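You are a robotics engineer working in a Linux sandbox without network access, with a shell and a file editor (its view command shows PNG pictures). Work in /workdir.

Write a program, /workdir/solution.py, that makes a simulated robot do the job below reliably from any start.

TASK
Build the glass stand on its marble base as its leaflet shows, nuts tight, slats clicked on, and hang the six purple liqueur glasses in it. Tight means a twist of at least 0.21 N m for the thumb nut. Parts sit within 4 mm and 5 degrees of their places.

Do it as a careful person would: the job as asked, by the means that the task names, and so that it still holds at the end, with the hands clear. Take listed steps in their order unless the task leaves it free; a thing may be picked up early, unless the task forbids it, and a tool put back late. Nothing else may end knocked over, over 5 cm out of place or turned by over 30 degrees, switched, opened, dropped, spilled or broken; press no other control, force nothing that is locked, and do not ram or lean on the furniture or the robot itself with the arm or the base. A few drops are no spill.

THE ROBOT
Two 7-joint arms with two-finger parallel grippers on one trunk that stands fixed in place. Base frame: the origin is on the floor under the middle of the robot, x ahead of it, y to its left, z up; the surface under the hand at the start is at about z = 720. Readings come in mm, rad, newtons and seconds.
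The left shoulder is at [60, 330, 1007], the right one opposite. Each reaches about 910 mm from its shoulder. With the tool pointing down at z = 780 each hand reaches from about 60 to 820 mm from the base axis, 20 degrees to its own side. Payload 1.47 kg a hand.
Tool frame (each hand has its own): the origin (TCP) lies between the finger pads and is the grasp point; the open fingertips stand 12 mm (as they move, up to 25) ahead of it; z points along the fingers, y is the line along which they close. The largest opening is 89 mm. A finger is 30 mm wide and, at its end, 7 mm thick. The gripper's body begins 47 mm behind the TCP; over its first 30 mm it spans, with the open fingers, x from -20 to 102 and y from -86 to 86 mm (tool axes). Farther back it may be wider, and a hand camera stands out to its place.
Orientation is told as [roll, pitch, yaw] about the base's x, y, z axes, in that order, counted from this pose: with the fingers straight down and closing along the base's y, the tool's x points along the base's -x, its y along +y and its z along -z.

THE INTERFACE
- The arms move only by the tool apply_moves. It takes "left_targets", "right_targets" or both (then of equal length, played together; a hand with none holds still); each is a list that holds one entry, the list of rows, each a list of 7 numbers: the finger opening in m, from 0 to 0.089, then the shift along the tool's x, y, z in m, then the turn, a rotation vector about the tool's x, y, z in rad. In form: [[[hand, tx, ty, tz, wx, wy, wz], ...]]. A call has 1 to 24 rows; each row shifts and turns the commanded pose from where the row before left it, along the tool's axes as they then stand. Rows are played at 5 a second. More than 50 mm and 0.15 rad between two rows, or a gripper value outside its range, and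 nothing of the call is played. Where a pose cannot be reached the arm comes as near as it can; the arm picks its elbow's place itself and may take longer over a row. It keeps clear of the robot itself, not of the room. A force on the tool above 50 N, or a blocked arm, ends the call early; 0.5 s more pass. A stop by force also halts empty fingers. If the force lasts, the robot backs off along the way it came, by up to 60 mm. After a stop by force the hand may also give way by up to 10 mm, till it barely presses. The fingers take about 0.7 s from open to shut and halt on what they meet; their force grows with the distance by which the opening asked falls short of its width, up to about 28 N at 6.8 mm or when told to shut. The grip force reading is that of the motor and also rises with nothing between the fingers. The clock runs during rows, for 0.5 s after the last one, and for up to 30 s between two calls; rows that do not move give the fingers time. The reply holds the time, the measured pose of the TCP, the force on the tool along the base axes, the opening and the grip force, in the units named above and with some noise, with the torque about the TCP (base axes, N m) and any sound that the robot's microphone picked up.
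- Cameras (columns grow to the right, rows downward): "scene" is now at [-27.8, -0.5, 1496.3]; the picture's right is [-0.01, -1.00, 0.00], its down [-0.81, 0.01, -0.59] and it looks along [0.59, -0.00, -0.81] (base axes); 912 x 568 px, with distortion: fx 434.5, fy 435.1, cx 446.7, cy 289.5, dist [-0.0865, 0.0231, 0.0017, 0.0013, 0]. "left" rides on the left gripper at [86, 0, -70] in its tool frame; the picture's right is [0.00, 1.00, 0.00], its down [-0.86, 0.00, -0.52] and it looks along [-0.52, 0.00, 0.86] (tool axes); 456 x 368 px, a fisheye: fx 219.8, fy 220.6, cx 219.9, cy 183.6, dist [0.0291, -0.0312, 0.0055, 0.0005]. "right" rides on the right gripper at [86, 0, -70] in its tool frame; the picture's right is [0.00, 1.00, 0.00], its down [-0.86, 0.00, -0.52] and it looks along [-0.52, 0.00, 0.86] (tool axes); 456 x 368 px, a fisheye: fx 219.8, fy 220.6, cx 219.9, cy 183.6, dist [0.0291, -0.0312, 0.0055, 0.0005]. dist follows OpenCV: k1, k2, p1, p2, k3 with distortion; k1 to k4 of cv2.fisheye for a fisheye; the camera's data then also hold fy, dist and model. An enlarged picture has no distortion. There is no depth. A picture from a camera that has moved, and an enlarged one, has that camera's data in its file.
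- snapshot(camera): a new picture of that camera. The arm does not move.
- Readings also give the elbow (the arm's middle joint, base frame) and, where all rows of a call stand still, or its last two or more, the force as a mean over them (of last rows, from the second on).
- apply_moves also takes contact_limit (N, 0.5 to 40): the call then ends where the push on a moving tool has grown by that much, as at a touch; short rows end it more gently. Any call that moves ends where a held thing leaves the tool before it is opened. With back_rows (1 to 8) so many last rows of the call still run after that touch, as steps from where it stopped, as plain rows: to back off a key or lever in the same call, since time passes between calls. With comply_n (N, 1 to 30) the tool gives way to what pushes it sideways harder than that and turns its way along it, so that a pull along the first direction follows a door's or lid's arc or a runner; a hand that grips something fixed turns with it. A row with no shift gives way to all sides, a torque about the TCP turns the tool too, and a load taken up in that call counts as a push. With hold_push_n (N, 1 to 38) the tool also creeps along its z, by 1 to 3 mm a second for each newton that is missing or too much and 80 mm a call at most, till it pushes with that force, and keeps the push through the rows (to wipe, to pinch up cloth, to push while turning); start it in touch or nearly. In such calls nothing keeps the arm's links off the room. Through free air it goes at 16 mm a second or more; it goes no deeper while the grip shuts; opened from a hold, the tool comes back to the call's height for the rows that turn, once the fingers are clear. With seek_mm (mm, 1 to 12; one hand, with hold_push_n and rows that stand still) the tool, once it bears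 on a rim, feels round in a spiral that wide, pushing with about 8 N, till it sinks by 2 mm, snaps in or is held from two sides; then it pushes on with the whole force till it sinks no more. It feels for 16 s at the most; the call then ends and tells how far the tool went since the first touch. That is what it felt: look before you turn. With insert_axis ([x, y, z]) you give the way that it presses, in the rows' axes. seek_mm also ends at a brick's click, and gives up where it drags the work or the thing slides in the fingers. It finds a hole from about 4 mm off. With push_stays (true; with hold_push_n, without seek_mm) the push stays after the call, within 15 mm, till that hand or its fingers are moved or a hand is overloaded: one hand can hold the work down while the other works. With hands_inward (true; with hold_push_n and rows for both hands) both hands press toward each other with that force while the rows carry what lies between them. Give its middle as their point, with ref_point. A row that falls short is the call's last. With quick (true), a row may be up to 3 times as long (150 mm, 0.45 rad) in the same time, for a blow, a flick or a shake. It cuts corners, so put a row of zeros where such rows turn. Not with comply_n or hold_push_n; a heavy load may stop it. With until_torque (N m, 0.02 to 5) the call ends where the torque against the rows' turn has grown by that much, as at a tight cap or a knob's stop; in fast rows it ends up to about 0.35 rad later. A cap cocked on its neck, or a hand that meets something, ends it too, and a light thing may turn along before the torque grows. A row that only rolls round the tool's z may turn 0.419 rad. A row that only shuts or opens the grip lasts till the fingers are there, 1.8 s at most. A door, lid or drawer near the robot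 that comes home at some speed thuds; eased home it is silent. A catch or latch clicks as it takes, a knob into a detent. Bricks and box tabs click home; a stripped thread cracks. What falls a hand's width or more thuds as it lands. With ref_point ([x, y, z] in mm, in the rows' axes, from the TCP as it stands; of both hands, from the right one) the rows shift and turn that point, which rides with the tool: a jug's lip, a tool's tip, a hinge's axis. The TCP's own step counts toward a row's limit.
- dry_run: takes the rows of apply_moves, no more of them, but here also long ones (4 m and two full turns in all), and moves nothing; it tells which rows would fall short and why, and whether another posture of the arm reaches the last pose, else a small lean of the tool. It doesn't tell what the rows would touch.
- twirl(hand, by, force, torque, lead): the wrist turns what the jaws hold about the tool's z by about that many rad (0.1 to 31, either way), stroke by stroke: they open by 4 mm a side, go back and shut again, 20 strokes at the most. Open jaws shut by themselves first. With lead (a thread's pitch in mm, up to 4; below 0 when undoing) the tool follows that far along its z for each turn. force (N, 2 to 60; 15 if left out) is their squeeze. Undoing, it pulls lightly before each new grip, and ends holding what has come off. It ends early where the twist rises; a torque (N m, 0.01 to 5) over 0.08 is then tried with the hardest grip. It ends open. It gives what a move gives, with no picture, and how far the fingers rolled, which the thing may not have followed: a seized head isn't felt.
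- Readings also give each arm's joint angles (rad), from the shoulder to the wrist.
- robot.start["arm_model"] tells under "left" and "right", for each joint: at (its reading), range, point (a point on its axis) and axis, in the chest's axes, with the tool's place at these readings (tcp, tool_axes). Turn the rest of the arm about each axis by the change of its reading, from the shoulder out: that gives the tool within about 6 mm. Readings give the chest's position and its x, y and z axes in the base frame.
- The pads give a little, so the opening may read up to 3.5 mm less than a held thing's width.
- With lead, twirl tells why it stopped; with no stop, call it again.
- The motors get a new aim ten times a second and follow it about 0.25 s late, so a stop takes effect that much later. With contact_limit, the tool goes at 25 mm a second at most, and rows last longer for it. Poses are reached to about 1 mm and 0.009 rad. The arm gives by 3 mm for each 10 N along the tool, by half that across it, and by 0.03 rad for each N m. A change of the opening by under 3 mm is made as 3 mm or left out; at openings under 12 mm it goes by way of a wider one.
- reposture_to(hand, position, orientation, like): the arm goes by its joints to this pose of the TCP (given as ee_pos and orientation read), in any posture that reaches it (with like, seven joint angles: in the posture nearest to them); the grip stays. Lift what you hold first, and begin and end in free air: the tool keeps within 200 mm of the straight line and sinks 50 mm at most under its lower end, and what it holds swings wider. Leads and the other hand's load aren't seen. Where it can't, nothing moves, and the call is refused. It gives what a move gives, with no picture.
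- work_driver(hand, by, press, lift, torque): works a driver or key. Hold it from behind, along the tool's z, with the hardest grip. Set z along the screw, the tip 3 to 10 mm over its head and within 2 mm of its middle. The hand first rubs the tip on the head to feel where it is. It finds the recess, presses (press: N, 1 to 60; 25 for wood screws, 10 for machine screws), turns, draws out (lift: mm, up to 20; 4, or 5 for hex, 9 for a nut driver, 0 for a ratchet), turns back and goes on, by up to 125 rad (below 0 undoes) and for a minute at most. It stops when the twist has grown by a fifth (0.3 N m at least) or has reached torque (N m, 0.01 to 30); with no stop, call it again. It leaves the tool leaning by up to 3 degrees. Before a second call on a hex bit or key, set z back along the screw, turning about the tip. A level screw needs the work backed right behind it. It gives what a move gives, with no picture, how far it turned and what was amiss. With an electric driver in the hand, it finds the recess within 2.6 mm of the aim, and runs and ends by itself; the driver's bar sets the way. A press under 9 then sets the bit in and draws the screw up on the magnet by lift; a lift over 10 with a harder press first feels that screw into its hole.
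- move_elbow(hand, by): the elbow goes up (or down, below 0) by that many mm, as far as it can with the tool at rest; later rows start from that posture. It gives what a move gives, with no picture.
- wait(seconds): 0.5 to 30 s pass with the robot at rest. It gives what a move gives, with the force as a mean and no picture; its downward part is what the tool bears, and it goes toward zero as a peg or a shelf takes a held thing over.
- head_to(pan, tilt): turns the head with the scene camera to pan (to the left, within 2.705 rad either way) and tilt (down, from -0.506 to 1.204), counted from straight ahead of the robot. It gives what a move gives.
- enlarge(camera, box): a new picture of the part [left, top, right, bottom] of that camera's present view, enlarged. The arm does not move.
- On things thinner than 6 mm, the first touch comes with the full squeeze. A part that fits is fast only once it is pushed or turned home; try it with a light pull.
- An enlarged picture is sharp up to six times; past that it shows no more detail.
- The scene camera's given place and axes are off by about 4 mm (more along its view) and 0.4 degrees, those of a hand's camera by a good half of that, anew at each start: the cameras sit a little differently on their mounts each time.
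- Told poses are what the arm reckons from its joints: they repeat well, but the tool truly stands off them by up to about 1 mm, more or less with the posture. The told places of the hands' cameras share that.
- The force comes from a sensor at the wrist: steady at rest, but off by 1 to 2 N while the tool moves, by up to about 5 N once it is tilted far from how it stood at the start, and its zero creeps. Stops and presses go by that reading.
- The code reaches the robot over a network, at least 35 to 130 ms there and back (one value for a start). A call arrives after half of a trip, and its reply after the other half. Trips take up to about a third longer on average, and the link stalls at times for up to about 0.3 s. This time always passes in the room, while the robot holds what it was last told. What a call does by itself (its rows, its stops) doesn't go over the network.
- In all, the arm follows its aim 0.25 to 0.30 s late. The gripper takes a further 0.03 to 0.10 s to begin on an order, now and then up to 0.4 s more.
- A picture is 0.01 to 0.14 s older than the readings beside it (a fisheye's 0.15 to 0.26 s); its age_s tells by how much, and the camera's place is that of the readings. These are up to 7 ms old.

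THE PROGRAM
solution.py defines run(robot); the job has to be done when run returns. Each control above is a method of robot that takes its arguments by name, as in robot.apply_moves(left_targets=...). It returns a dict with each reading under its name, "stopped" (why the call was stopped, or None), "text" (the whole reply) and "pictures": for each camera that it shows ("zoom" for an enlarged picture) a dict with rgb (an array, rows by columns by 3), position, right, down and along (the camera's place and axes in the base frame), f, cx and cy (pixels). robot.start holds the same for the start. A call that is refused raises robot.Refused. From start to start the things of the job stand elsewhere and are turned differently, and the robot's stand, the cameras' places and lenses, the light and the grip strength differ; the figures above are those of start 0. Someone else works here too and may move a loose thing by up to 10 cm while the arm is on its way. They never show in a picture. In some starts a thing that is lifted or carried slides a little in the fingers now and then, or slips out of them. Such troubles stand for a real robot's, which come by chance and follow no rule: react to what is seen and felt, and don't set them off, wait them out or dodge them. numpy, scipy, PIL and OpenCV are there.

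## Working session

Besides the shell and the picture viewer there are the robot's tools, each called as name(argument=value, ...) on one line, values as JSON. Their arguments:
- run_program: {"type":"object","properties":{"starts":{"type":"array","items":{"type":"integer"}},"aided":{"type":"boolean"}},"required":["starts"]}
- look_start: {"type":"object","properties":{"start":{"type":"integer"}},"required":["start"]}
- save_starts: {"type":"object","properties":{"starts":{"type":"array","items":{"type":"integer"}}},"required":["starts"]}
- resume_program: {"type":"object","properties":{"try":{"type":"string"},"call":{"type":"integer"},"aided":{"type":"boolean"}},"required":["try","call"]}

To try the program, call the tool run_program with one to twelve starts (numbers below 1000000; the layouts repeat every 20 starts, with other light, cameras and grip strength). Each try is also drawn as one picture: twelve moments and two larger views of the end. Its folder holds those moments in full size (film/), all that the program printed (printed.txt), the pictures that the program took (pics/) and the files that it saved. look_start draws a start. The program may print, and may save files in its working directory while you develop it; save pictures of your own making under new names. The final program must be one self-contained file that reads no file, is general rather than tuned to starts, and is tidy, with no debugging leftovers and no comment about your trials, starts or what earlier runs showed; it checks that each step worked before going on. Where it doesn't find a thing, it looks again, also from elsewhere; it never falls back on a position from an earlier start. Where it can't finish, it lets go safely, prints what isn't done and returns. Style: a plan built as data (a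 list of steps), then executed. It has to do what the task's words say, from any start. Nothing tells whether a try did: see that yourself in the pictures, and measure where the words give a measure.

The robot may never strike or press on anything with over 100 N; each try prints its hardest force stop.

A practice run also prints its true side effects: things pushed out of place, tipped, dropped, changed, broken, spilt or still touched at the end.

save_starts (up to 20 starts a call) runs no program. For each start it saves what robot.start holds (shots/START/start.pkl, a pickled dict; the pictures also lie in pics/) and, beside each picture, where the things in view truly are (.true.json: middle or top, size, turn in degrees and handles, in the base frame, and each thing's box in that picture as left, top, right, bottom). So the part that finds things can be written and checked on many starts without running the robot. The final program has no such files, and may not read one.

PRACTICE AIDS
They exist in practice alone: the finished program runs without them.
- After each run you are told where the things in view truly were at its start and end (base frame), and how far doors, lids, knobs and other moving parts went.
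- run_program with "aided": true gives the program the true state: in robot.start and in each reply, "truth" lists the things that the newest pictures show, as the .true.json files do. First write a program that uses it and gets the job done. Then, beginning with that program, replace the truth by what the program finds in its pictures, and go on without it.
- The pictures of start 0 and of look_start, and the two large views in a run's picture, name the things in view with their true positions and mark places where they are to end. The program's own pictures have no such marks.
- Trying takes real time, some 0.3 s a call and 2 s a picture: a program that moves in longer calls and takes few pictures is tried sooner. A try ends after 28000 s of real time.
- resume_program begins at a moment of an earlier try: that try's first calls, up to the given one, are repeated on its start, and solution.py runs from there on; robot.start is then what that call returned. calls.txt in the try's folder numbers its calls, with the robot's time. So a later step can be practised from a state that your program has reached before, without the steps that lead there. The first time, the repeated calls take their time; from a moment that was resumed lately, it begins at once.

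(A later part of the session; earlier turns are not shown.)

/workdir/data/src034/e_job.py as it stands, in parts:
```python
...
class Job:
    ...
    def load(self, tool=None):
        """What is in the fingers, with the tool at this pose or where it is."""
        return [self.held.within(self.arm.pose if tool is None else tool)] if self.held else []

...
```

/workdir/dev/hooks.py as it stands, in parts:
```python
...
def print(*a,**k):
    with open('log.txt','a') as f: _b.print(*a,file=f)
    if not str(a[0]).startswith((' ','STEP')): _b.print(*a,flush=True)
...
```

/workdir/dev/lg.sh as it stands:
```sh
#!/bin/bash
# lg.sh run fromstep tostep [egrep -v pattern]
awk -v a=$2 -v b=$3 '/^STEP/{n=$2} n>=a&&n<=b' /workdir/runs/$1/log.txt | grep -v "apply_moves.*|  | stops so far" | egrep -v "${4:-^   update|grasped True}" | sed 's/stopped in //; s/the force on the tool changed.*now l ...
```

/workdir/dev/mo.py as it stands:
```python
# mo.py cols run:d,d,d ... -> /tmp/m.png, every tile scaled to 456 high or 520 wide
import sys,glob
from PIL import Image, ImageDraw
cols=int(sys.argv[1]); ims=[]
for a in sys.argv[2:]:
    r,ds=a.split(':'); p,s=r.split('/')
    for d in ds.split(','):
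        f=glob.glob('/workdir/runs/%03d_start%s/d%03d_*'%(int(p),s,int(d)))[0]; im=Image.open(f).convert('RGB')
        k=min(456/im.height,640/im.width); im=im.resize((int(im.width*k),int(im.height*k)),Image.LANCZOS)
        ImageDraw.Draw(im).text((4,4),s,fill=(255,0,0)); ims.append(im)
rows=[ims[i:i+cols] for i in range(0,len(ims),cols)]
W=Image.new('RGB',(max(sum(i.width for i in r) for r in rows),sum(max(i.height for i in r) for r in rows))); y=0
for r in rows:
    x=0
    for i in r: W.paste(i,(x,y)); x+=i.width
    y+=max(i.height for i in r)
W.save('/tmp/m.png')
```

```bash
cd /workdir; python dev/mo.py 4 34/175:66,67 34/184:96,97 34/185:49,50,53 34/183:85; W=200 dev/lg.sh 034_start185 4 4 zzz | grep -A1 "update d49\|update d56" | grep update;  W=260 dev/lg.sh 034_start185 4 4 | grep -A8 "#229" | tail -7
```

```text
   update d49 b(572,-149)93 g(503,113)97* g(442,105)95* g(450,172)94* g(684,175)84* g(400,230)100 g(720,260)100 lp^(524,-86)65* n(360,162)98 n(328,-122)83 s(459,-279)94 s(623,-294)94 s(558,-248)92 s(3
   update d56 b(571,-149)92 g(505,113)97* g(443,105)90* g(399,230)66* g(686,174)99 g(719,260)99 g(450,172)97 n(360,161)93* n(327,-122)84 s(458,-279)95 s(622,-294)92 s(558,-248)90 s(351,-232)81
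Trying to stand the near post in its socket: something is in the way.
   locate True (524.5 -16.4|-.093) -> (524.5 -16.5|-.093) q0.97 d[58]
      #237 REFUSED reposture_to it found no way there; nothing moved [0.6989910861089645, 0.0, 0.0, 1.552, 0.0, 1.58, -2.016] [458.5, -4.6, 1065.7]
The arm keeps its posture.
   locate True (524.5 -16.5|-.093) -> (523.7 -16.2|-.091) q0.98 d[59]
      #241   [414.2, 34.4, 987.8] F [0.2, -0.3, -0.5] w 24.0 |  | left hand out of reach, approached as far as the arm can: row 8 (row 8: joint 1 at its end (1 is at the shoulder); short by 9.0 mm and 0.122 rad)
      #242   [413.1, 35.1, 989.0] F [0.3, -0.3, -0.9] w 24.0 |  | left hand out of reach, approached as far as the arm can: row 1 (row 1: joint 1 at its end (1 is at the shoulder); short by 16.0 mm and 0.122 rad)
```

View /tmp/m.png

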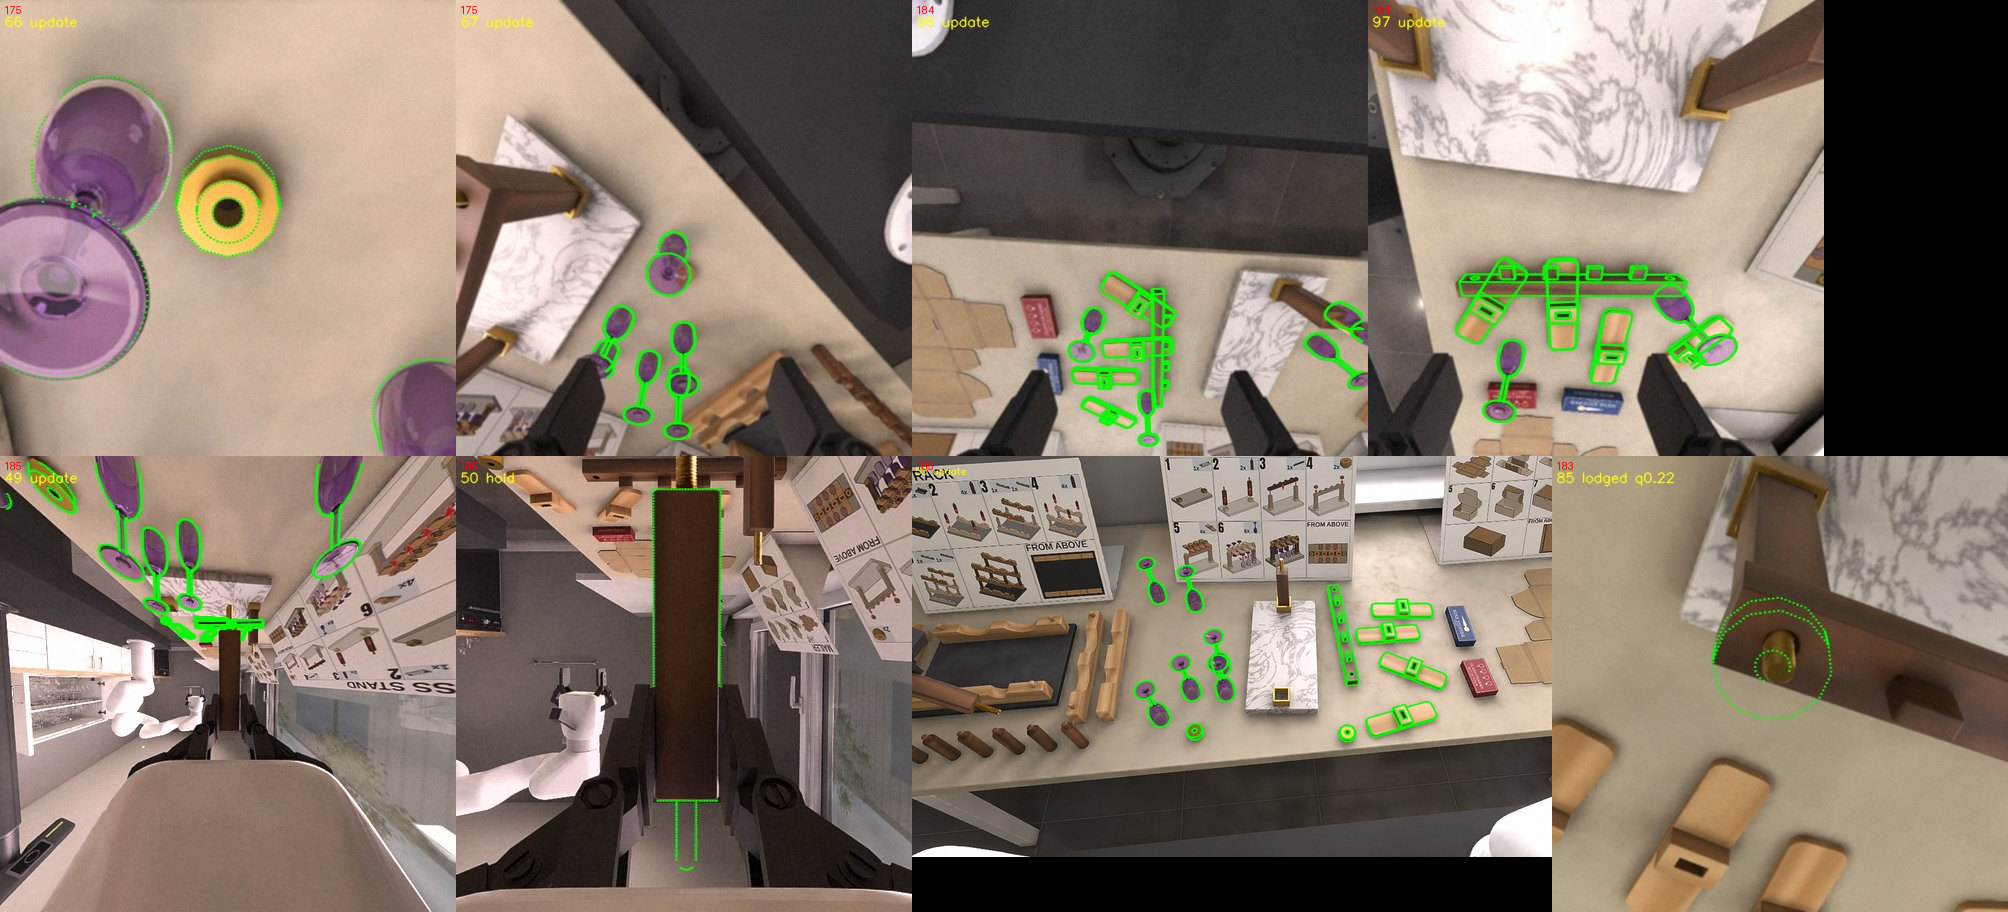

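```bash
cd /workdir; grep -h "UNWIND" runs/03[1-4]_*/log.txt | wc -l; grep -h "REFUSED" runs/03[1-4]_*/log.txt | sed 's/REFUSED reposture_to it found no way there; nothing moved//; s/\([0-9]\.[0-9][0-9]\)[0-9]*/\1/g' | head -30; grep "UNWIND\|joints" runs/034_start185/log.txt | tail -5; grep -h "UNWIND" runs/03[1-4]_*/log.txt | python -c "
import sys,re,numpy as np
a=np.array([[float(x) for x in re.findall(r'-?\d+\.?\d*',l)] for l in sys.stdin])
np.set_printoptions(precision=2,suppress=True,linewidth=170)
print(a[np.argsort(-abs(a[:,5]))[:8],:10]); print(np.percentile(abs(a[:,4]),[0,50,90,100]))"; cd dev; python - <<'EOF'
import json
j=json.load(open('/workdir/start0/start.json')) if 0 else None
EOF
ls /workdir/start0 /workdir/data | head -30; grep -n "arm_model" *.py | head -3
```

```text
110
      #265  [1.08, 0.0, 0.0, 1.16, 0.0, -1.65, 0.44] [255.7, -43.6, 1019.1]
      #525  [0.75, 0.0, 0.0, 1.33, 0.0, 1.86, -1.84] [437.7, -27.5, 1118.4]
      #180  [0.28, 0.0, 0.0, 1.42, 0.0, 1.87, -1.10] [520.7, 197.4, 1089.4]
      #159  [-0.21, 0.0, 0.0, 2.08, 0.0, 1.51, -1.83] [449.3, 416.1, 1038.8]
      #238  [0.01, 0.0, 0.0, 2.50, 0.0, 0.08, 0.51] [580.1, -324.0, 1040.0]
      #240  [0.56, 0.0, 0.0, 1.66, 0.0, 1.50, -2.08] [499.1, 52.7, 1024.0]
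      #176  [1.24, 0.0, 0.0, 2.52, 0.0, -0.05, -0.92] [225.2, 163.5, 1085.5]
      #237  [0.69, 0.0, 0.0, 1.55, 0.0, 1.58, -2.01] [458.5, -4.6, 1065.7]
      #243  [0.69, 0.0, 0.0, 1.52, 0.0, 2.13, -0.94] [413.1, 35.1, 989.0]
      #253  [0.69, 0.0, 0.0, 1.49, 0.0, 1.97, -1.75] [458.6, -4.4, 1066.0]
      #259  [0.69, 0.0, 0.0, 1.51, 0.0, 2.16, -0.92] [413.6, 35.1, 990.6]
      #272  [0.69, 0.0, 0.0, 1.52, 0.0, 2.12, -0.94] [414.0, 35.7, 989.9]
   joints left [ 0.68 -0.13 -0.16  1.94 -0.02  1.33 -2.03]
   joints left [ 0.84  0.23 -0.15  1.83  0.04  1.08 -2.47]
   joints left [ 0.84  0.23 -0.15  1.83  0.04  1.08 -2.47]
   UNWIND [ 523.  -90. 1020.] [ 2.46 -0.73 -1.54  1.67 -0.73  1.52 -2.15] -> [ 0.23  0.15  0.27  1.71 -0.04  1.28 -2.62]
   joints left [ 0.59  0.85 -0.07  1.03  0.04  1.25 -2.7 ]
[[ 509.     67.   1011.     -2.57   -0.87    2.99    0.63   -3.02   -1.64    0.65]
 [ 519.    219.   1018.     -2.68    0.02    2.92    1.91   -0.01    1.25   -1.32]
 [ 411.   -524.   1030.      2.1     0.3    -2.67    2.13    0.13    1.28   -2.47]
 [ 410.    524.   1030.      2.08    0.31   -2.65    2.13    0.14    1.28   -2.47]
 [ 409.    524.   1030.      2.08    0.3    -2.65    2.13    0.15    1.28   -2.48]
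 [ 410.   -524.   1030.      1.96    0.32   -2.56    2.12    0.18    1.3    -2.51]
 [ 411.   -523.   1029.      1.95    0.33   -2.55    2.13    0.19    1.29   -2.52]
 [ 460.    296.   1019.      2.5     0.33   -2.5     2.15    0.2     1.27   -2.69]]
[0.01 0.52 1.06 1.55]
/workdir/data:
src025
src026
src028
src031
src032
src033
src034

/workdir/start0:
pics
```

View /workdir/runs/034_start183/film.png

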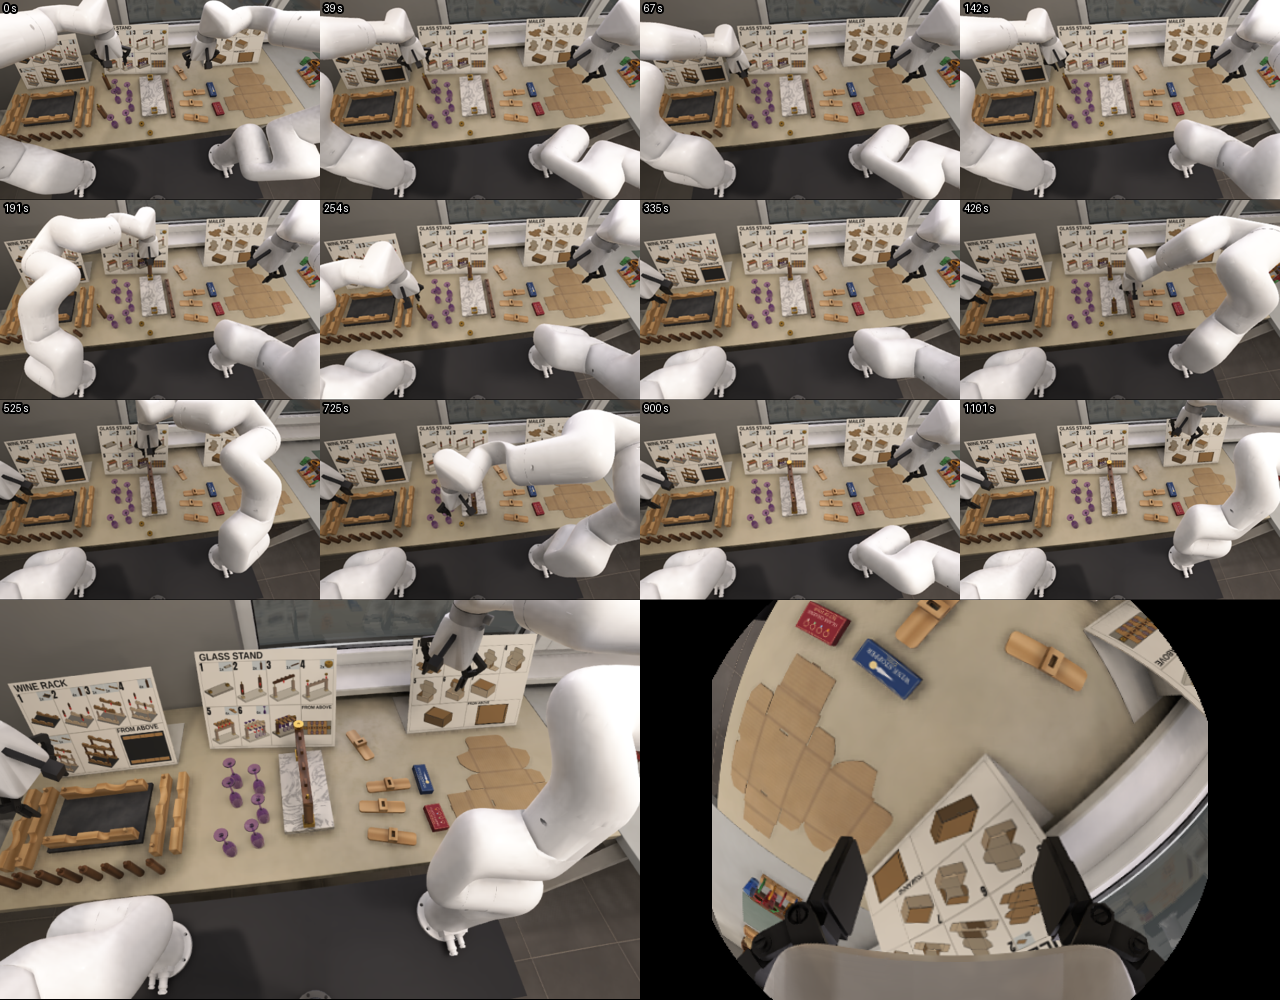

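```bash
cd /workdir; wc -l src/*.py; cat dev/build.sh; cat src/a_geometry.py
```

```text
  456 src/a_geometry.py
  302 src/b_vision.py
  154 src/c_arm.py
  216 src/d_bench.py
  678 src/e_job.py
 1806 total
#!/bin/bash
# build.sh [dev files...]  -> /workdir/solution.py ; always also dev/core.py
cd /workdir; cat src/*.py > dev/core.py
if [ -n "$1" ]; then cat dev/core.py dev/hooks.py "$@" > solution.py; else cp dev/core.py solution.py; fi
python -m py_compile solution.py
"""Builds the glass stand on its marble base and hangs the six liqueur glasses in it.

Lengths are in mm and angles in rad. A pose is a 4 x 4 matrix in the robot's base frame. A part's own frame
has its origin in the middle of its underside; the stand's frame lies on the table, with x along the beam.
"""
from copy import copy
from dataclasses import dataclass
from functools import cached_property
from itertools import islice, product

import cv2
import numpy as np
from scipy import ndimage
from scipy.spatial.transform import Rotation

# The kit, and where the leaflet puts its parts in the stand's frame.
TABLE = 720.0
SLAB_SIZE, SLAB_TOP, SOCKET_TOP = (280.0, 140.0), 20.0, 40.0
POST_X, POST_LENGTH, STUD_LENGTH = 118.0, 112.0, 31.0
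BEAM_HEIGHT, TENON_HEIGHT, TENON_X = 18.0, 14.0, (78.0, 26.0, -26.0, -78.0)
NUT_HEIGHT, THREAD_PITCH = 16.0, 1.25
SLAT_LENGTH, SLAT_PLATE, SLAT_HEIGHT = 136.0, 7.0, 21.0
GLASS_HEIGHT, GLASS_X, GLASS_Y, GLASS_Z = 109.6, (52.0, 0.0, -52.0), 48.0, 50.8
POST_TOP = SLAB_TOP + POST_LENGTH
BEAM_TOP = POST_TOP + BEAM_HEIGHT


class Trouble(Exception):
    """A step did not work out."""


# ---------------------------------------------------------------------------------------------- poses

def frame(x=0.0, y=0.0, z=0.0, yaw=0.0):
    c, s = np.cos(yaw), np.sin(yaw)
    return np.array([[c, -s, 0, x], [s, c, 0, y], [0, 0, 1, z], [0, 0, 0, 1.0]])


def pitched(angle):
    return pose_of(turn([0, angle, 0]), 0)


def pose_of(axes, position):
    pose = np.eye(4)
    pose[:3, :3], pose[:3, 3] = axes, position
    return pose


def turn(vector):
    return Rotation.from_rotvec(vector).as_matrix()


def turn_between(a, b):
    """The rotation vector, in base axes, that takes pose a's axes to pose b's."""
    return Rotation.from_matrix(b[:3, :3] @ a[:3, :3].T).as_rotvec()


def inverse(pose):
    return np.linalg.inv(pose)


def carry(pose, points):
    return np.asarray(points, float) @ pose[:3, :3].T + pose[:3, 3]


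def nudged(pose, step, pivot=(0, 0, 0)):
    """The pose shifted by step[:3] and turned by step[3:], in base axes, about its own point `pivot`."""
    point, spin = carry(pose, pivot), turn(step[3:6])
    return pose_of(spin @ pose[:3, :3], point + spin @ (pose[:3, 3] - point) + step[:3])


def shifted(pose, x=0.0, y=0.0, z=0.0):
    return frame(x, y, z) @ pose


def heading(pose):
    """The yaw of a part or of a tool, read from its y axis."""
    return np.arctan2(-pose[0, 1], pose[1, 1])


def lean(pose):
    return np.arccos(min(1.0, abs(pose[2, 2])))


def wrap(angle, period=2 * np.pi):
    return (angle + period / 2) % period - period / 2


def apart(a, b):
    return np.linalg.norm(a[:2, 3] - b[:2, 3])


def distance(a, b):
    return np.linalg.norm(a[:3, 3] - b[:3, 3])


def angle_between(a, b):
    return np.linalg.norm(turn_between(a, b))


def ramp(value, zero, one):
    return np.clip((value - zero) / (one - zero), 0, 1)


# --------------------------------------------------------------------------------------------- shapes

def rectangle(length, width, x=0.0, y=0.0):
    return np.array([[1, -1], [1, 1], [-1, 1], [-1, -1]]) * [length / 2, width / 2] + [x, y]


def circle(diameter, x=0.0, corners=24, phase=0.0):
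    angles = (np.arange(corners) + phase) * 2 * np.pi / corners
    return np.c_[np.cos(angles), np.sin(angles)] * diameter / 2 + [x, 0]


def chamfered(length, width, cut):
    corners = zip(rectangle(length, width - 2 * cut), rectangle(length - 2 * cut, width), (-1, 1, -1, 1))
    return np.array([point for *pair, order in corners for point in pair[::order]])


def rounded(length, width, radius):
    arcs = circle(2 * radius, corners=16)[np.arange(17) % 16]
    middles = rectangle(length - 2 * radius, width - 2 * radius)[[1, 2, 3, 0]]
    return np.vstack([middle + arcs[4 * i:4 * i + 5] for i, middle in enumerate(middles)])


class Shape:
    """A body as points along its edges, to match with pictures, and as convex solids, which hide things.

    Each point has the normals of the two faces that meet there. A soft edge shows only as an outline.
    """

    def __init__(self):
        self.points, self.tangents, self.faces = np.zeros((0, 3)), np.zeros((0, 3)), np.zeros((0, 2, 3))
        self.soft, self.solids = np.zeros(0, bool), []

    def edge(self, a, b, faces, soft=False):
        a, b = np.array(a, float), np.array(b, float)
        length = np.linalg.norm(b - a)
        count = max(1, int(length))
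        self.points = np.r_[self.points, a + np.outer((np.arange(count) + 0.5) / count, b - a)]
        self.tangents = np.r_[self.tangents, [(b - a) / length] * count]
        self.faces = np.r_[self.faces, [faces] * count]
        self.soft = np.r_[self.soft, [soft] * count]

    def prism(self, outline, low, high, top_outline=None, soft=(), hidden=(), bevel=0.0):
        """Adds an upright prism or frustum; `soft` and `hidden` name its "top", "side" or "bottom" edges."""
        under = np.c_[outline, np.full(len(outline), low)]
        over = np.c_[outline if top_outline is None else top_outline, np.full(len(outline), high)]
        normals = np.cross(np.roll(under, -1, 0) - under, over - under)
        normals /= np.linalg.norm(normals, axis=1, keepdims=True)
        for i in range(len(outline)):
            edges = {"top": (over[i - 1], over[i], [[0, 0, 1], normals[i - 1]]),
                     "side": (under[i], over[i], [normals[i], normals[i - 1]]),
                     "bottom": (under[i - 1], under[i], [[0, 0, -1], normals[i - 1]])}
            for name, (a, b, faces) in edges.items():
                inwards = np.sum(faces, axis=0) * bevel / 2 * (name != "side")
                if name not in hidden:
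                    self.edge(a - inwards, b - inwards, faces, name in soft)
        self.solids.append((np.r_[normals, [[0, 0, 1], [0, 0, -1]]], np.r_[(normals * under).sum(1), high, -low]))
        return self

    def lathe(self, profile, corners=24):
        """Adds a round body, given as (height, diameter) pairs, that shows only as an outline."""
        bands = [np.tile([0.0, 0.0, -1.0], (corners, 1))]
        for (low, under), (high, over) in zip(profile, profile[1:]):
            self.prism(circle(under, 0, corners), low, high, circle(over, 0, corners), ("side",), ("top", "bottom"))
            bands.append(self.solids[-1][0][:corners])
        for (z, diameter), below, above in zip(profile, bands, bands[1:] + [-bands[0]]):
            ring = at_heights(circle(diameter, 0, corners), z)
            for i in range(corners):
                self.edge(ring[i - 1], ring[i], [below[i - 1], above[i - 1]], True)
        return self

    def add(self, other, pose):
        axes = pose[:3, :3].T
        self.points = np.r_[self.points, carry(pose, other.points)]
        self.tangents, self.faces = np.r_[self.tangents, other.tangents @ axes], np.r_[self.faces, other.faces @ axes]
        self.soft = np.r_[self.soft, other.soft]
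        self.solids += other.solids_at(pose)
        return self

    def hole(self, outline, z, facing=1):
        for a, b in zip(outline, np.roll(outline, -1, 0)):
            self.edge([*a, z], [*b, z], [[0, 0, facing]] * 2)
        return self

    def solids_at(self, pose, margin=0.0):
        turned = [(normals @ pose[:3, :3].T, offsets) for normals, offsets in self.solids]
        return [(normals, offsets + normals @ pose[:3, 3] + margin) for normals, offsets in turned]

    @cached_property
    def cloud(self):
        """The edge points thinned to one in each 4 mm cube, for clearance checks."""
        return self.points[np.unique(np.round(self.points / 4), axis=0, return_index=True)[1]]

    @cached_property
    def middle(self):
        return (self.points.min(0) + self.points.max(0)) / 2


def base_shape():
    shape = Shape().prism(rectangle(*SLAB_SIZE), 2, SLAB_TOP, hidden=("bottom", "side"), bevel=1.2)
    for x in (POST_X, -POST_X):
        shape.prism(rectangle(31.6, 31.6, x), SLAB_TOP, SOCKET_TOP).hole(rectangle(25.1, 25.1, x), SOCKET_TOP)
    return shape


def stud_shape(low):
    tip = POST_LENGTH + STUD_LENGTH
    shape = Shape().prism(circle(7.8), low, tip - 1.5, soft=("side",), hidden=("top", "bottom"))
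    return shape.prism(circle(7.8), tip - 1.5, tip, circle(5.8), hidden=("side", "bottom"))


def post_shape():
    return stud_shape(POST_LENGTH).prism(chamfered(23.6, 23.6, 0.8), 0, POST_LENGTH, soft=("side",), bevel=1.2)


def beam_shape():
    shape = Shape().prism(rectangle(266.0, 24.0), 0, BEAM_HEIGHT)
    for x in TENON_X:
        shape.prism(rectangle(16.6, 7.4, x), BEAM_HEIGHT, BEAM_HEIGHT + TENON_HEIGHT)
    return shape.hole(circle(9.55, POST_X), BEAM_HEIGHT).hole(circle(9.55, -POST_X), BEAM_HEIGHT)


def nut_shape():
    shape = Shape().prism(circle(29.1, corners=12, phase=0.5), 6, NUT_HEIGHT, soft=("side",))
    shape.prism(circle(17.4), 1.2, 6, soft=("side",), hidden=("top",))
    return shape.hole(circle(8.6), NUT_HEIGHT).hole(circle(8.6), 1.2, -1)


def slat_shape():
    shape = Shape().prism(rounded(38.0, SLAT_LENGTH, 8.8), 0, SLAT_PLATE, soft=("side",))
    return shape.prism(rectangle(38.0, 23.7), SLAT_PLATE, SLAT_HEIGHT).hole(rectangle(18.9, 8.9), SLAT_HEIGHT)


def glass_shape():
    """A glass, upside down."""
    bowl = [(0, 34.8), (10, 35.0), (20, 35.5), (30, 33.5), (40, 27.3), (47, 19.0), (53, 8.0)]
    return Shape().lathe([(107.9, 35.6), (GLASS_HEIGHT, 35.0)], corners=48).lathe(bowl + [(59, 5.2), (100, 5.2)])


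def finger_shape():
    """The outline of the open fingertips as a hand's camera sees it, in the tool frame."""
    shape, faces = Shape(), [[1, 0, 0]] * 2
    for side in (1, -1):
        for a, b in (((12, 44.45, 10.3), (-10, 44.45, 10.3)), ((-13.5, 44.45, 6), (-13.5, 44.45, -9)),
                     ((16.5, 46.5, 9.3), (16.5, 50.5, 9.3))):
            shape.edge(np.multiply(a, (1, side, 1)), np.multiply(b, (1, side, 1)), faces)
    return shape


def at_heights(outline, *heights):
    return np.array([[x, y, z] for z in heights for x, y in outline], float)


def lattice(xs, ys):
    return [(x, y) for x in xs for y in ys]


def yawed(period, count):
    return [(wrap(period * i / count, period), 0) for i in range(count)]


@dataclass(eq=False)
class Kind:
    """A kind of part in one way of resting: its shape, how it is spotted and how it is held."""
    name: str
    count: int
    shape: Shape
    period: float              # the yaw after which it looks the same
    yaws: int                  # so many yaws are tried within that period
    probes: list               # (colour, weight, points); a negative weight means "not this colour"
    doubts: tuple = ((0, 0),)  # the turns, as (yaw, pitch), that only its edges tell apart
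    sure: float = 0.55         # a find counts from this score on
    grips: tuple = ()          # (width, pose of the point between the fingertips), to build with it or to right it
    spare_grips: tuple = ()    # further ones, only to move it
    righted: object = None     # if it has fallen over, what a quarter turn makes of it, as a part in its frame

    @cached_property
    def height(self):
        return self.shape.points[:, 2].max()

    @cached_property
    def radius(self):
        return np.linalg.norm(self.shape.cloud[:, :2], axis=1).max()

    @cached_property
    def upright(self):
        return self.righted.kind.upright if self.righted else self

    def toppled(self, name, *looks, yaw=0.0, **holds):
        """This kind, turned by the yaw and tipped over so that its top points along x."""
        tip_over = pitched(np.pi / 2) @ frame(yaw=yaw)
        points = carry(tip_over, self.shape.points)
        low, high = points.min(0), points.max(0)
        rest = frame(-(low[0] + high[0]) / 2, 0, -low[2]) @ tip_over
        return Kind(name, self.count, Shape().add(self.shape, rest), *looks, **holds, righted=Part(self, rest))


@dataclass(eq=False)
class Part:
    kind: Kind
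    pose: np.ndarray
    quality: float = 1.0

    @property
    def cloud(self):
        return carry(self.pose, self.kind.shape.cloud)

    @property
    def lowest(self):
        return carry(self.pose, self.kind.shape.points)[:, 2].min()

    def solids(self, margin=0.0):
        return self.kind.shape.solids_at(self.pose, margin)

    def within(self, pose):
        """The part, given in a frame that has this pose."""
        return Part(self.kind, pose @ self.pose, self.quality)


def slanted(width, xs, z, slants):
    """Grips that lean toward a fallen part's top; with a slant below 0, the camera is on the low side."""
    return [(width, frame(x, 0, z) @ pitched(abs(slant)) @ frame(yaw=np.pi * (slant < 0)))
            for x, slant in product(xs, slants)]


def level(width, xs, z):
    return [(width, frame(x, 0, z, yaw)) for x in xs for yaw in (0, np.pi)]


BASE = Kind("base", 1, base_shape(), np.pi, 90, [
    ("brass", 1, at_heights(np.r_[rectangle(28, 28, POST_X), rectangle(28, 28, -POST_X)], 38)),
    ("marble", 1, at_heights(lattice((-130, -65, 0, 65, 130), (-60, -30, 30, 60)), 20)),
    ("marble", -0.5, at_heights(lattice((-100, -30, 30, 100), (-82, 82)), 20))])
POST = Kind("post", 2, post_shape(), np.pi / 2, 1, [
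    ("walnut", 1, at_heights(circle(17, corners=4), 10, 35, 60, 85, 108)),
    ("brass", 1, at_heights([(0, 0)], 120, 126, 132, 138)),
    ("walnut", -0.3, at_heights(circle(44, corners=8), 112))], yawed(np.pi / 2, 6), grips=[(24, frame(z=85))])
BEAM = Kind("beam", 1, beam_shape(), np.pi, 120, [
    ("walnut", 1, at_heights(lattice(np.linspace(-128, 128, 9), (-7, 7)), 18)),
    ("walnut", -0.5, at_heights(lattice((-125, -60, 0, 60, 125), (-22, 22)), 10)),
    ("walnut", -0.3, at_heights(lattice((-142, 142), (0,)), 10)),
    ("dark", 0.3, at_heights(lattice((-POST_X, POST_X), (0,)), 18))],
    sure=0.64, grips=[(24, frame(z=4))], spare_grips=[(24, frame(z=12.8)), (7.4, frame(TENON_X[1], 0, 23.5))])
NUT = Kind("nut", 2, nut_shape(), np.pi / 6, 1, [
    ("brass", 1, at_heights(circle(21, corners=10), 16)),
    ("brass", -0.7, at_heights(circle(42, corners=10), 12))], yawed(np.pi / 6, 3), 0.5, [(28, frame(z=6))])
SLAT = Kind("slat", 4, slat_shape(), np.pi, 36, [
    ("beech", 1, at_heights(lattice((-13, 13), (-60, -42, -24, 24, 42, 60)), 7)),
    ("beech", -0.5, at_heights(lattice((-27, 27), (-55, -30, 30, 55)), 4)),
    ("beech", -0.3, at_heights(lattice((-8, 8), (-76, 76)), 4)),
    ("dark", 0.5, at_heights(lattice((-5, 0, 5), (0,)), 21))],
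    grips=[(24, frame(z=9.5))], spare_grips=[(38, frame(z=3, yaw=np.pi / 2))])
GLASS = Kind("glass", 6, glass_shape(), np.pi / 12, 1, [
    ("purple", 1, at_heights(circle(29, corners=12), 109)),
    ("purple", 0.7, at_heights(circle(16, corners=4), 15, 35)),
    ("purple", -0.5, at_heights(circle(44, corners=12), 109))], sure=0.4, grips=[(36, frame(z=99))])
KINDS = (POST, BEAM, NUT, SLAT, GLASS)
STUD = Kind("stud", 2, stud_shape(POST_LENGTH + BEAM_HEIGHT + 1), np.pi / 12, 1, [])

LYING_POST = POST.toppled("lying post", 2 * np.pi, 72, [
    ("walnut", 1, at_heights(lattice(range(-65, 40, 20), (-6, 6)), 24)),
    ("brass", 0.6, at_heights(lattice((50, 56, 62, 68), (0,)), 15)),
    ("walnut", -0.5, at_heights(lattice((-55, -15, 25), (-25, 25)) + [(-86, 0), (58, -12), (58, 12)], 12))],
    [(0, pitch) for pitch in (0, -0.14, -0.28, -0.42, 0.14)], 0.65,
    grips=slanted(24, (12, -8), 14, (0.8, 0.5, -0.5)), spare_grips=level(24, (-10, -45, 25), 10))
LYING_BEAM = BEAM.toppled("lying beam", 2 * np.pi, 240, [
    ("walnut", 1, at_heights(lattice((-12, -2), np.linspace(-128, 128, 9)), 24)),
    ("walnut", 0.5, at_heights(lattice((11,), TENON_X), 16)),
    ("walnut", -0.5, at_heights(lattice((-30, 18), (-125, -52, 0, 52, 125)), 12)),
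    ("walnut", -0.3, at_heights(lattice((-7,), (-144, 144)), 12))],
    sure=0.65, yaw=np.pi / 2,
    grips=[(width, frame(y=y) @ tips) for width, tips in slanted(16.6, (16.5,), 9, (-0.55,)) for y in TENON_X[1:3]],
    spare_grips=[(32, frame(0, y, 4, yaw)) for y, yaw in product(TENON_X[1:3], (np.pi / 2, -np.pi / 2))])
LYING_GLASS = GLASS.toppled("lying glass", 2 * np.pi, 48, [
    ("purple", 1, at_heights(lattice((-48, -36, -24), (-9, 0, 9)), 22)),
    ("purple", 0.5, at_heights(lattice((0, 15, 30, 45, 54), (0,)), 20)),
    ("purple", -0.5, at_heights(lattice((15, 35), (-14, 14)) + [(-68, 0), (-35, -28), (-35, 28)], 18))],
    [(0, pitch) for pitch in (0, -0.11, -0.22, 0.15)], 0.6,
    grips=slanted(35, (-37,), 14.5, (0.9, -0.6)), spare_grips=level(35, (-35,), 8))
LYING_NUT = NUT.toppled("lying nut", 2 * np.pi, 1, [
    ("brass", 1, at_heights(lattice((-2, 2), (-5, 0, 5)), 16)),
    ("brass", -0.7, at_heights(circle(46, corners=10), 12))],
    [(yaw, pitch) for yaw, _ in yawed(2 * np.pi, 12) for pitch in (0, -0.7)], 0.6,
    grips=slanted(28, (3,), 14, (0.9, -0.65)), spare_grips=level(28, (3,), 6))
UPTURNED_NUT = LYING_NUT.toppled("upturned nut", NUT.period, 1, [
    ("brass", 1, at_heights(circle(21, corners=10), 10)),
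    ("brass", -0.7, at_heights(circle(42, corners=10), 6))],
    NUT.doubts, grips=slanted(28, (-7.8,), 11.4, (-0.72,)), spare_grips=level(28, (0,), 3.5))
LYING_SLAT = SLAT.toppled("lying slat", 2 * np.pi, 72, [
    ("beech", 1, at_heights(lattice((-7,), (-60, -42, -24, 24, 42, 60)), 12, 34)),
    ("beech", 0.3, at_heights(lattice((5,), (-6, 6)), 34)),
    ("beech", -0.5, at_heights(lattice((-33, 19), (-55, -30, 30, 55)) + [(-7, -80), (-7, 80)], 19))],
    sure=0.6, grips=slanted(24, (7.8,), 15, (0.9,)) + slanted(24, (10.4,), 17, (-0.65,)),
    spare_grips=[(21, frame(z=24, yaw=yaw)) for yaw in (np.pi / 2, -np.pi / 2)])
FALLEN = (LYING_POST, LYING_BEAM, LYING_GLASS, LYING_NUT, UPTURNED_NUT, LYING_SLAT)


def joined(parts):
    shape = Shape()
    for part in parts:
        shape.add(part.kind.shape, part.pose)
    return shape


def fingertip(opening):
    """How far the fingertips stand ahead of the TCP at this opening."""
    return float(np.interp(opening, (0, 12, 24, 36, 50, 70, 89), (24, 24.9, 24.8, 24.2, 22.8, 18.5, 12)))


def finger_boxes(opening):
    """The fingers as boxes (low corner, high corner) in the tool frame; each reaches back to the wrist."""
    tip, half, boxes = fingertip(opening), opening / 2, []
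    knuckle = np.interp(opening, (0, 24, 44, 89), (52, 63, 72, 87))
    for low, high, depth, wide in ((half, half + 7, tip, 15), (half, half + 13, tip - 10, 15),
                                   (half, half + 20, tip - 38, 19), (half, half + 34, tip - 50, 19),
                                   (half, knuckle, tip - 60, 9)):
        boxes += [((-wide, low, -250), (wide, high, depth)), ((-wide, -high, -250), (wide, -low, depth))]
    return np.array(boxes, float)


def hand_boxes(opening):
    """The gripper's body, its camera, the wrist and the fingers as such boxes."""
    body = [((-32, -54, -250), (32, 54, -46)), ((-40, -54, -250), (40, 54, -80)), ((-62, -25, -250), (0, 25, -83))]
    camera, wrist = ((0, -16, -250), (105, 16, -64)), ((-60, -60, -310), (60, 60, -150))
    return np.r_[body + [camera, wrist], finger_boxes(opening)]


def hand_corners(opening):
    return np.array([corner for low, high in hand_boxes(opening) for corner in product(*zip(low, high))])


def box_solid(pose, low, high):
    normals = np.r_[pose[:3, :3].T, -pose[:3, :3].T]
    return normals, np.r_[high, -np.asarray(low)] + normals @ pose[:3, 3]


def gap(points, solids):
    """About how far the points keep from the convex solids; below 0 where one is inside."""
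    if not len(points):
        return np.inf
    return min(((points @ normals.T - offsets).max(1).min() for normals, offsets in solids), default=np.inf)


def behind(points, eye, solids):
    """Which points have one of the convex solids between themselves and the eye."""
    hidden, rays = np.zeros(len(points), bool), eye - points
    for normals, offsets in solids:
        rate = rays @ normals.T
        cross = (offsets - points @ normals.T) / np.where(np.abs(rate) < 1e-9, 1e-9, rate)
        hidden |= np.where(rate < 0, cross, 0).max(1) < np.where(rate < 0, 1, cross).min(1)
    return hidden
```

```bash
cd /workdir; cat src/c_arm.py
```

```text
# ----------------------------------------------------------------------------------------------- arms

DOWN = np.diag([-1.0, 1.0, -1.0, 1.0])
REACH = 640.0


def tilt_of(tool):
    """The rotation vector that leans a tool from straight down to where it points."""
    axis = np.cross([0, 0, -1], tool[:3, 2])
    return axis / (np.linalg.norm(axis) + 1e-12) * np.arccos(np.clip(-tool[2, 2], -1, 1))


def tool_at(position, yaw, tilt=(0, 0, 0)):
    return pose_of(turn(tilt) @ (frame(yaw=yaw) @ DOWN)[:3, :3], position)


class Arm:
    """One arm with its gripper and its camera."""

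    def __init__(self, robot, name):
        self.robot, self.name, self.side = robot, name, 1 if name == "left" else -1
        self.clicked = False   # whether the part in the fingers has been heard to click home
        self.read(robot.start)
        chest = pose_of(np.transpose(robot.start["chest axes"]), robot.start["chest position"])
        self.shoulder = carry(chest, (60, 330 * self.side, 0))
        self.rest = tool_at((330, 480 * self.side, 1030), 1.3 * self.side)
        self.camera = Camera(robot, name)
        self.mount = inverse(self.pose) @ camera_pose(self.camera.lens)
        self.opening = min(89.0, self.width)

    def read(self, reply):
        axes = Rotation.from_euler("xyz", reply[self.name + "_orientation"]).as_matrix()
        self.pose = pose_of(axes, reply[self.name + "_ee_pos"]) @ DOWN
        self.force, self.torque = (np.array(reply[self.name + key]) for key in ("_ft_force", "_wrist_torque"))
        self.width, self.joints = reply[self.name + "_grip_width"], reply[self.name + "_joint angles"]
        self.stopped = reply.get("stopped")
        self.clicked |= "snap" in reply.get("text", "")

    def stretch(self, tool):
        """How far the wrist is from the shoulder with the tool at this pose."""
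        x, y, z = carry(inverse(tool), self.shoulder)
        return np.hypot(np.hypot(x, y) - 76, z + 247)

    def azimuth(self, position):
        return np.arctan2(position[1] - self.shoulder[1], position[0] - self.shoulder[0])

    def wrist(self, tool):
        """The wrist's roll from its end stop, from 0 to a full turn."""
        yaw = heading(nudged(tool, np.r_[0, 0, 0, -tilt_of(tool)]))
        return self.side * (yaw - self.azimuth(tool[:3, 3])) % (2 * np.pi)

    def reaches(self, tool):
        clear_of_trunk = carry(tool, (0, 0, -247))[0] > 170
        clear_of_shoulder = np.linalg.norm((carry(tool, (0, 0, -340)) - self.shoulder)[:2]) > 175
        return clear_of_trunk and clear_of_shoulder and self.stretch(tool) < REACH and 0.3 < self.wrist(tool) < 5.9

    def leaned(self, tool):
        """The pose, leaning outwards as much as it takes to be within reach."""
        outwards = self.azimuth(tool[:3, 3])
        step = 0.01 * np.array([0, 0, 0, np.sin(outwards), -np.cos(outwards), 0])
        for _ in range(100):
            if self.stretch(tool) < REACH:
                break
            tool = nudged(tool, step)
        return tool

    def line(self, start, goal, step=45.0):
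        """Poses along the straight way to the goal, rolling the wrist the way that its stops allow."""
        wrists = np.array([self.wrist(start), self.wrist(goal)])
        if angle_between(start, goal) < 0.3 and abs(wrists[1] - wrists[0]) > np.pi:
            wrists[1] = wrists[0] + wrap(wrists[1] - wrists[0])
        elif start is self.pose:
            wrists[0] = self.joints[6] + np.pi + wrap(wrists[0] - self.joints[6] - np.pi)
        ends = np.array([np.r_[tool[:3, 3], tilt_of(tool), wrist] for tool, wrist in zip((start, goal), wrists)])
        count = max(1, int(np.ceil(np.linalg.norm(ends[1, :3] - ends[0, :3]) / step)))
        while True:
            poses = [tool_at(row[:3], self.azimuth(row) + self.side * row[6], row[3:6])
                     for row in np.linspace(ends[0], ends[1], count + 1)]
            poses = [start] + [self.leaned(pose) for pose in poses[1:-1]] + [goal]
            if count > 90 or max(map(angle_between, poses, poses[1:])) < 0.145:
                return poses[1:]
            count += 1 + count // 8

    def rows(self, poses):
        steps = [inverse(before) @ after for before, after in zip([self.pose] + poses, poses)]
        return [[self.opening / 1000, *(step[:3, 3] / 1000).tolist(),
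                 *Rotation.from_matrix(step[:3, :3]).as_rotvec().tolist()] for step in steps]

    def follow(self, poses, **options):
        """Plays the poses; False if the robot ended the move early."""
        rows = self.rows(poses)
        for first in range(0, len(rows), 24):
            self.read(self.robot.apply_moves(**{self.name + "_targets": [rows[first:first + 24]]}, **options))
            if self.stopped:
                return False
        return True

    def go(self, goal, step=45.0, **options):
        return self.follow(self.line(self.pose, goal, step), **options)

    def stay(self, rows=3, **options):
        return self.follow([self.pose] * rows, **options)

    def settle(self, goal, tolerance=0.45):
        """Goes to a pose near by, and corrects what the arm misses it by."""
        for _ in range(4):
            if distance(self.pose, goal) < tolerance and angle_between(self.pose, goal) < tolerance / 100:
                break
            self.follow(self.line(self.pose, goal, 15) + [goal])
        if distance(self.pose, goal) > 2.5 or angle_between(self.pose, goal) > 0.05:
            raise Trouble("the arm falls short of its aim")

    def roll(self, angle, step, lead=0.0, **options):
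        """Rolls the tool about its own axis, clockwise as seen from above, advancing by `lead` in each turn."""
        angles = np.linspace(0, angle, int(abs(angle) / step) + 2)[1:]
        return self.follow([self.pose @ frame(z=lead * part / (2 * np.pi), yaw=part) for part in angles], **options)

    def grip(self, opening):
        self.opening = float(np.clip(opening, 0, 89))
        self.stay(1)

    def unwind(self):
        """Takes the posture with the elbow straight over the arm, the tool staying where it is."""
        like = [-self.side * self.azimuth(self.pose[:3, 3]), 0, 0, self.joints[3], 0, *self.joints[5:]]
        angles = Rotation.from_matrix((self.pose @ DOWN)[:3, :3]).as_euler("xyz")
        self.read(self.robot.reposture_to(hand=self.name, position=self.pose[:3, 3].tolist(),
                                          orientation=angles.tolist(), like=[float(joint) for joint in like]))

    def calibrate(self):
        """Corrects the camera's told place by where it sees the open fingers, against changing backgrounds."""
        fingers, views, freedom = finger_shape(), [], (3, 3, 5, 0, 0, 0.003)
        axes, eye = self.mount[:3, :3], self.mount[:3, 3]
        guesses = [frame(*axes @ shift) for shift in product((0, -3.5, 3.5), repeat=3)]
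        self.camera.correction = np.eye(4)
        self.grip(89)
        for _ in range(4):
            views.append(self.look(carry(self.pose, fingers.points * (1.5, 1.2, 1.5))))
            views[-1].told, views[-1].blockers = inverse(self.pose) @ views[-1].told, []
            result = best_fit(fingers, guesses, views[-2:], freedom, 3, axes, eye)
            result = fit(fingers, result.pose, views[-2:], freedom, 1.5, axes, eye)
            if len(views) > 1 and result.quality > 0.75:
                self.camera.correction = inverse(result.pose @ self.mount) @ self.mount
                return
            self.roll(self.side * np.sign(self.wrist(self.pose) - np.pi) * 0.6, 0.2)
        raise Trouble(f"the {self.name} camera does not make out its fingers")

    def look(self, points):
        """An enlarged view of the points from where the hand is, once it has come to rest."""
        self.stay(1)
        hand = [box_solid(self.pose, low - 1.5, high + 1.5) for low, high in finger_boxes(self.width)]
        hand.append(box_solid(self.pose, (-32, -54, -250), (32, 54, -49)))
        return self.camera.enlarge(self.pose @ self.mount, points, hand)
```

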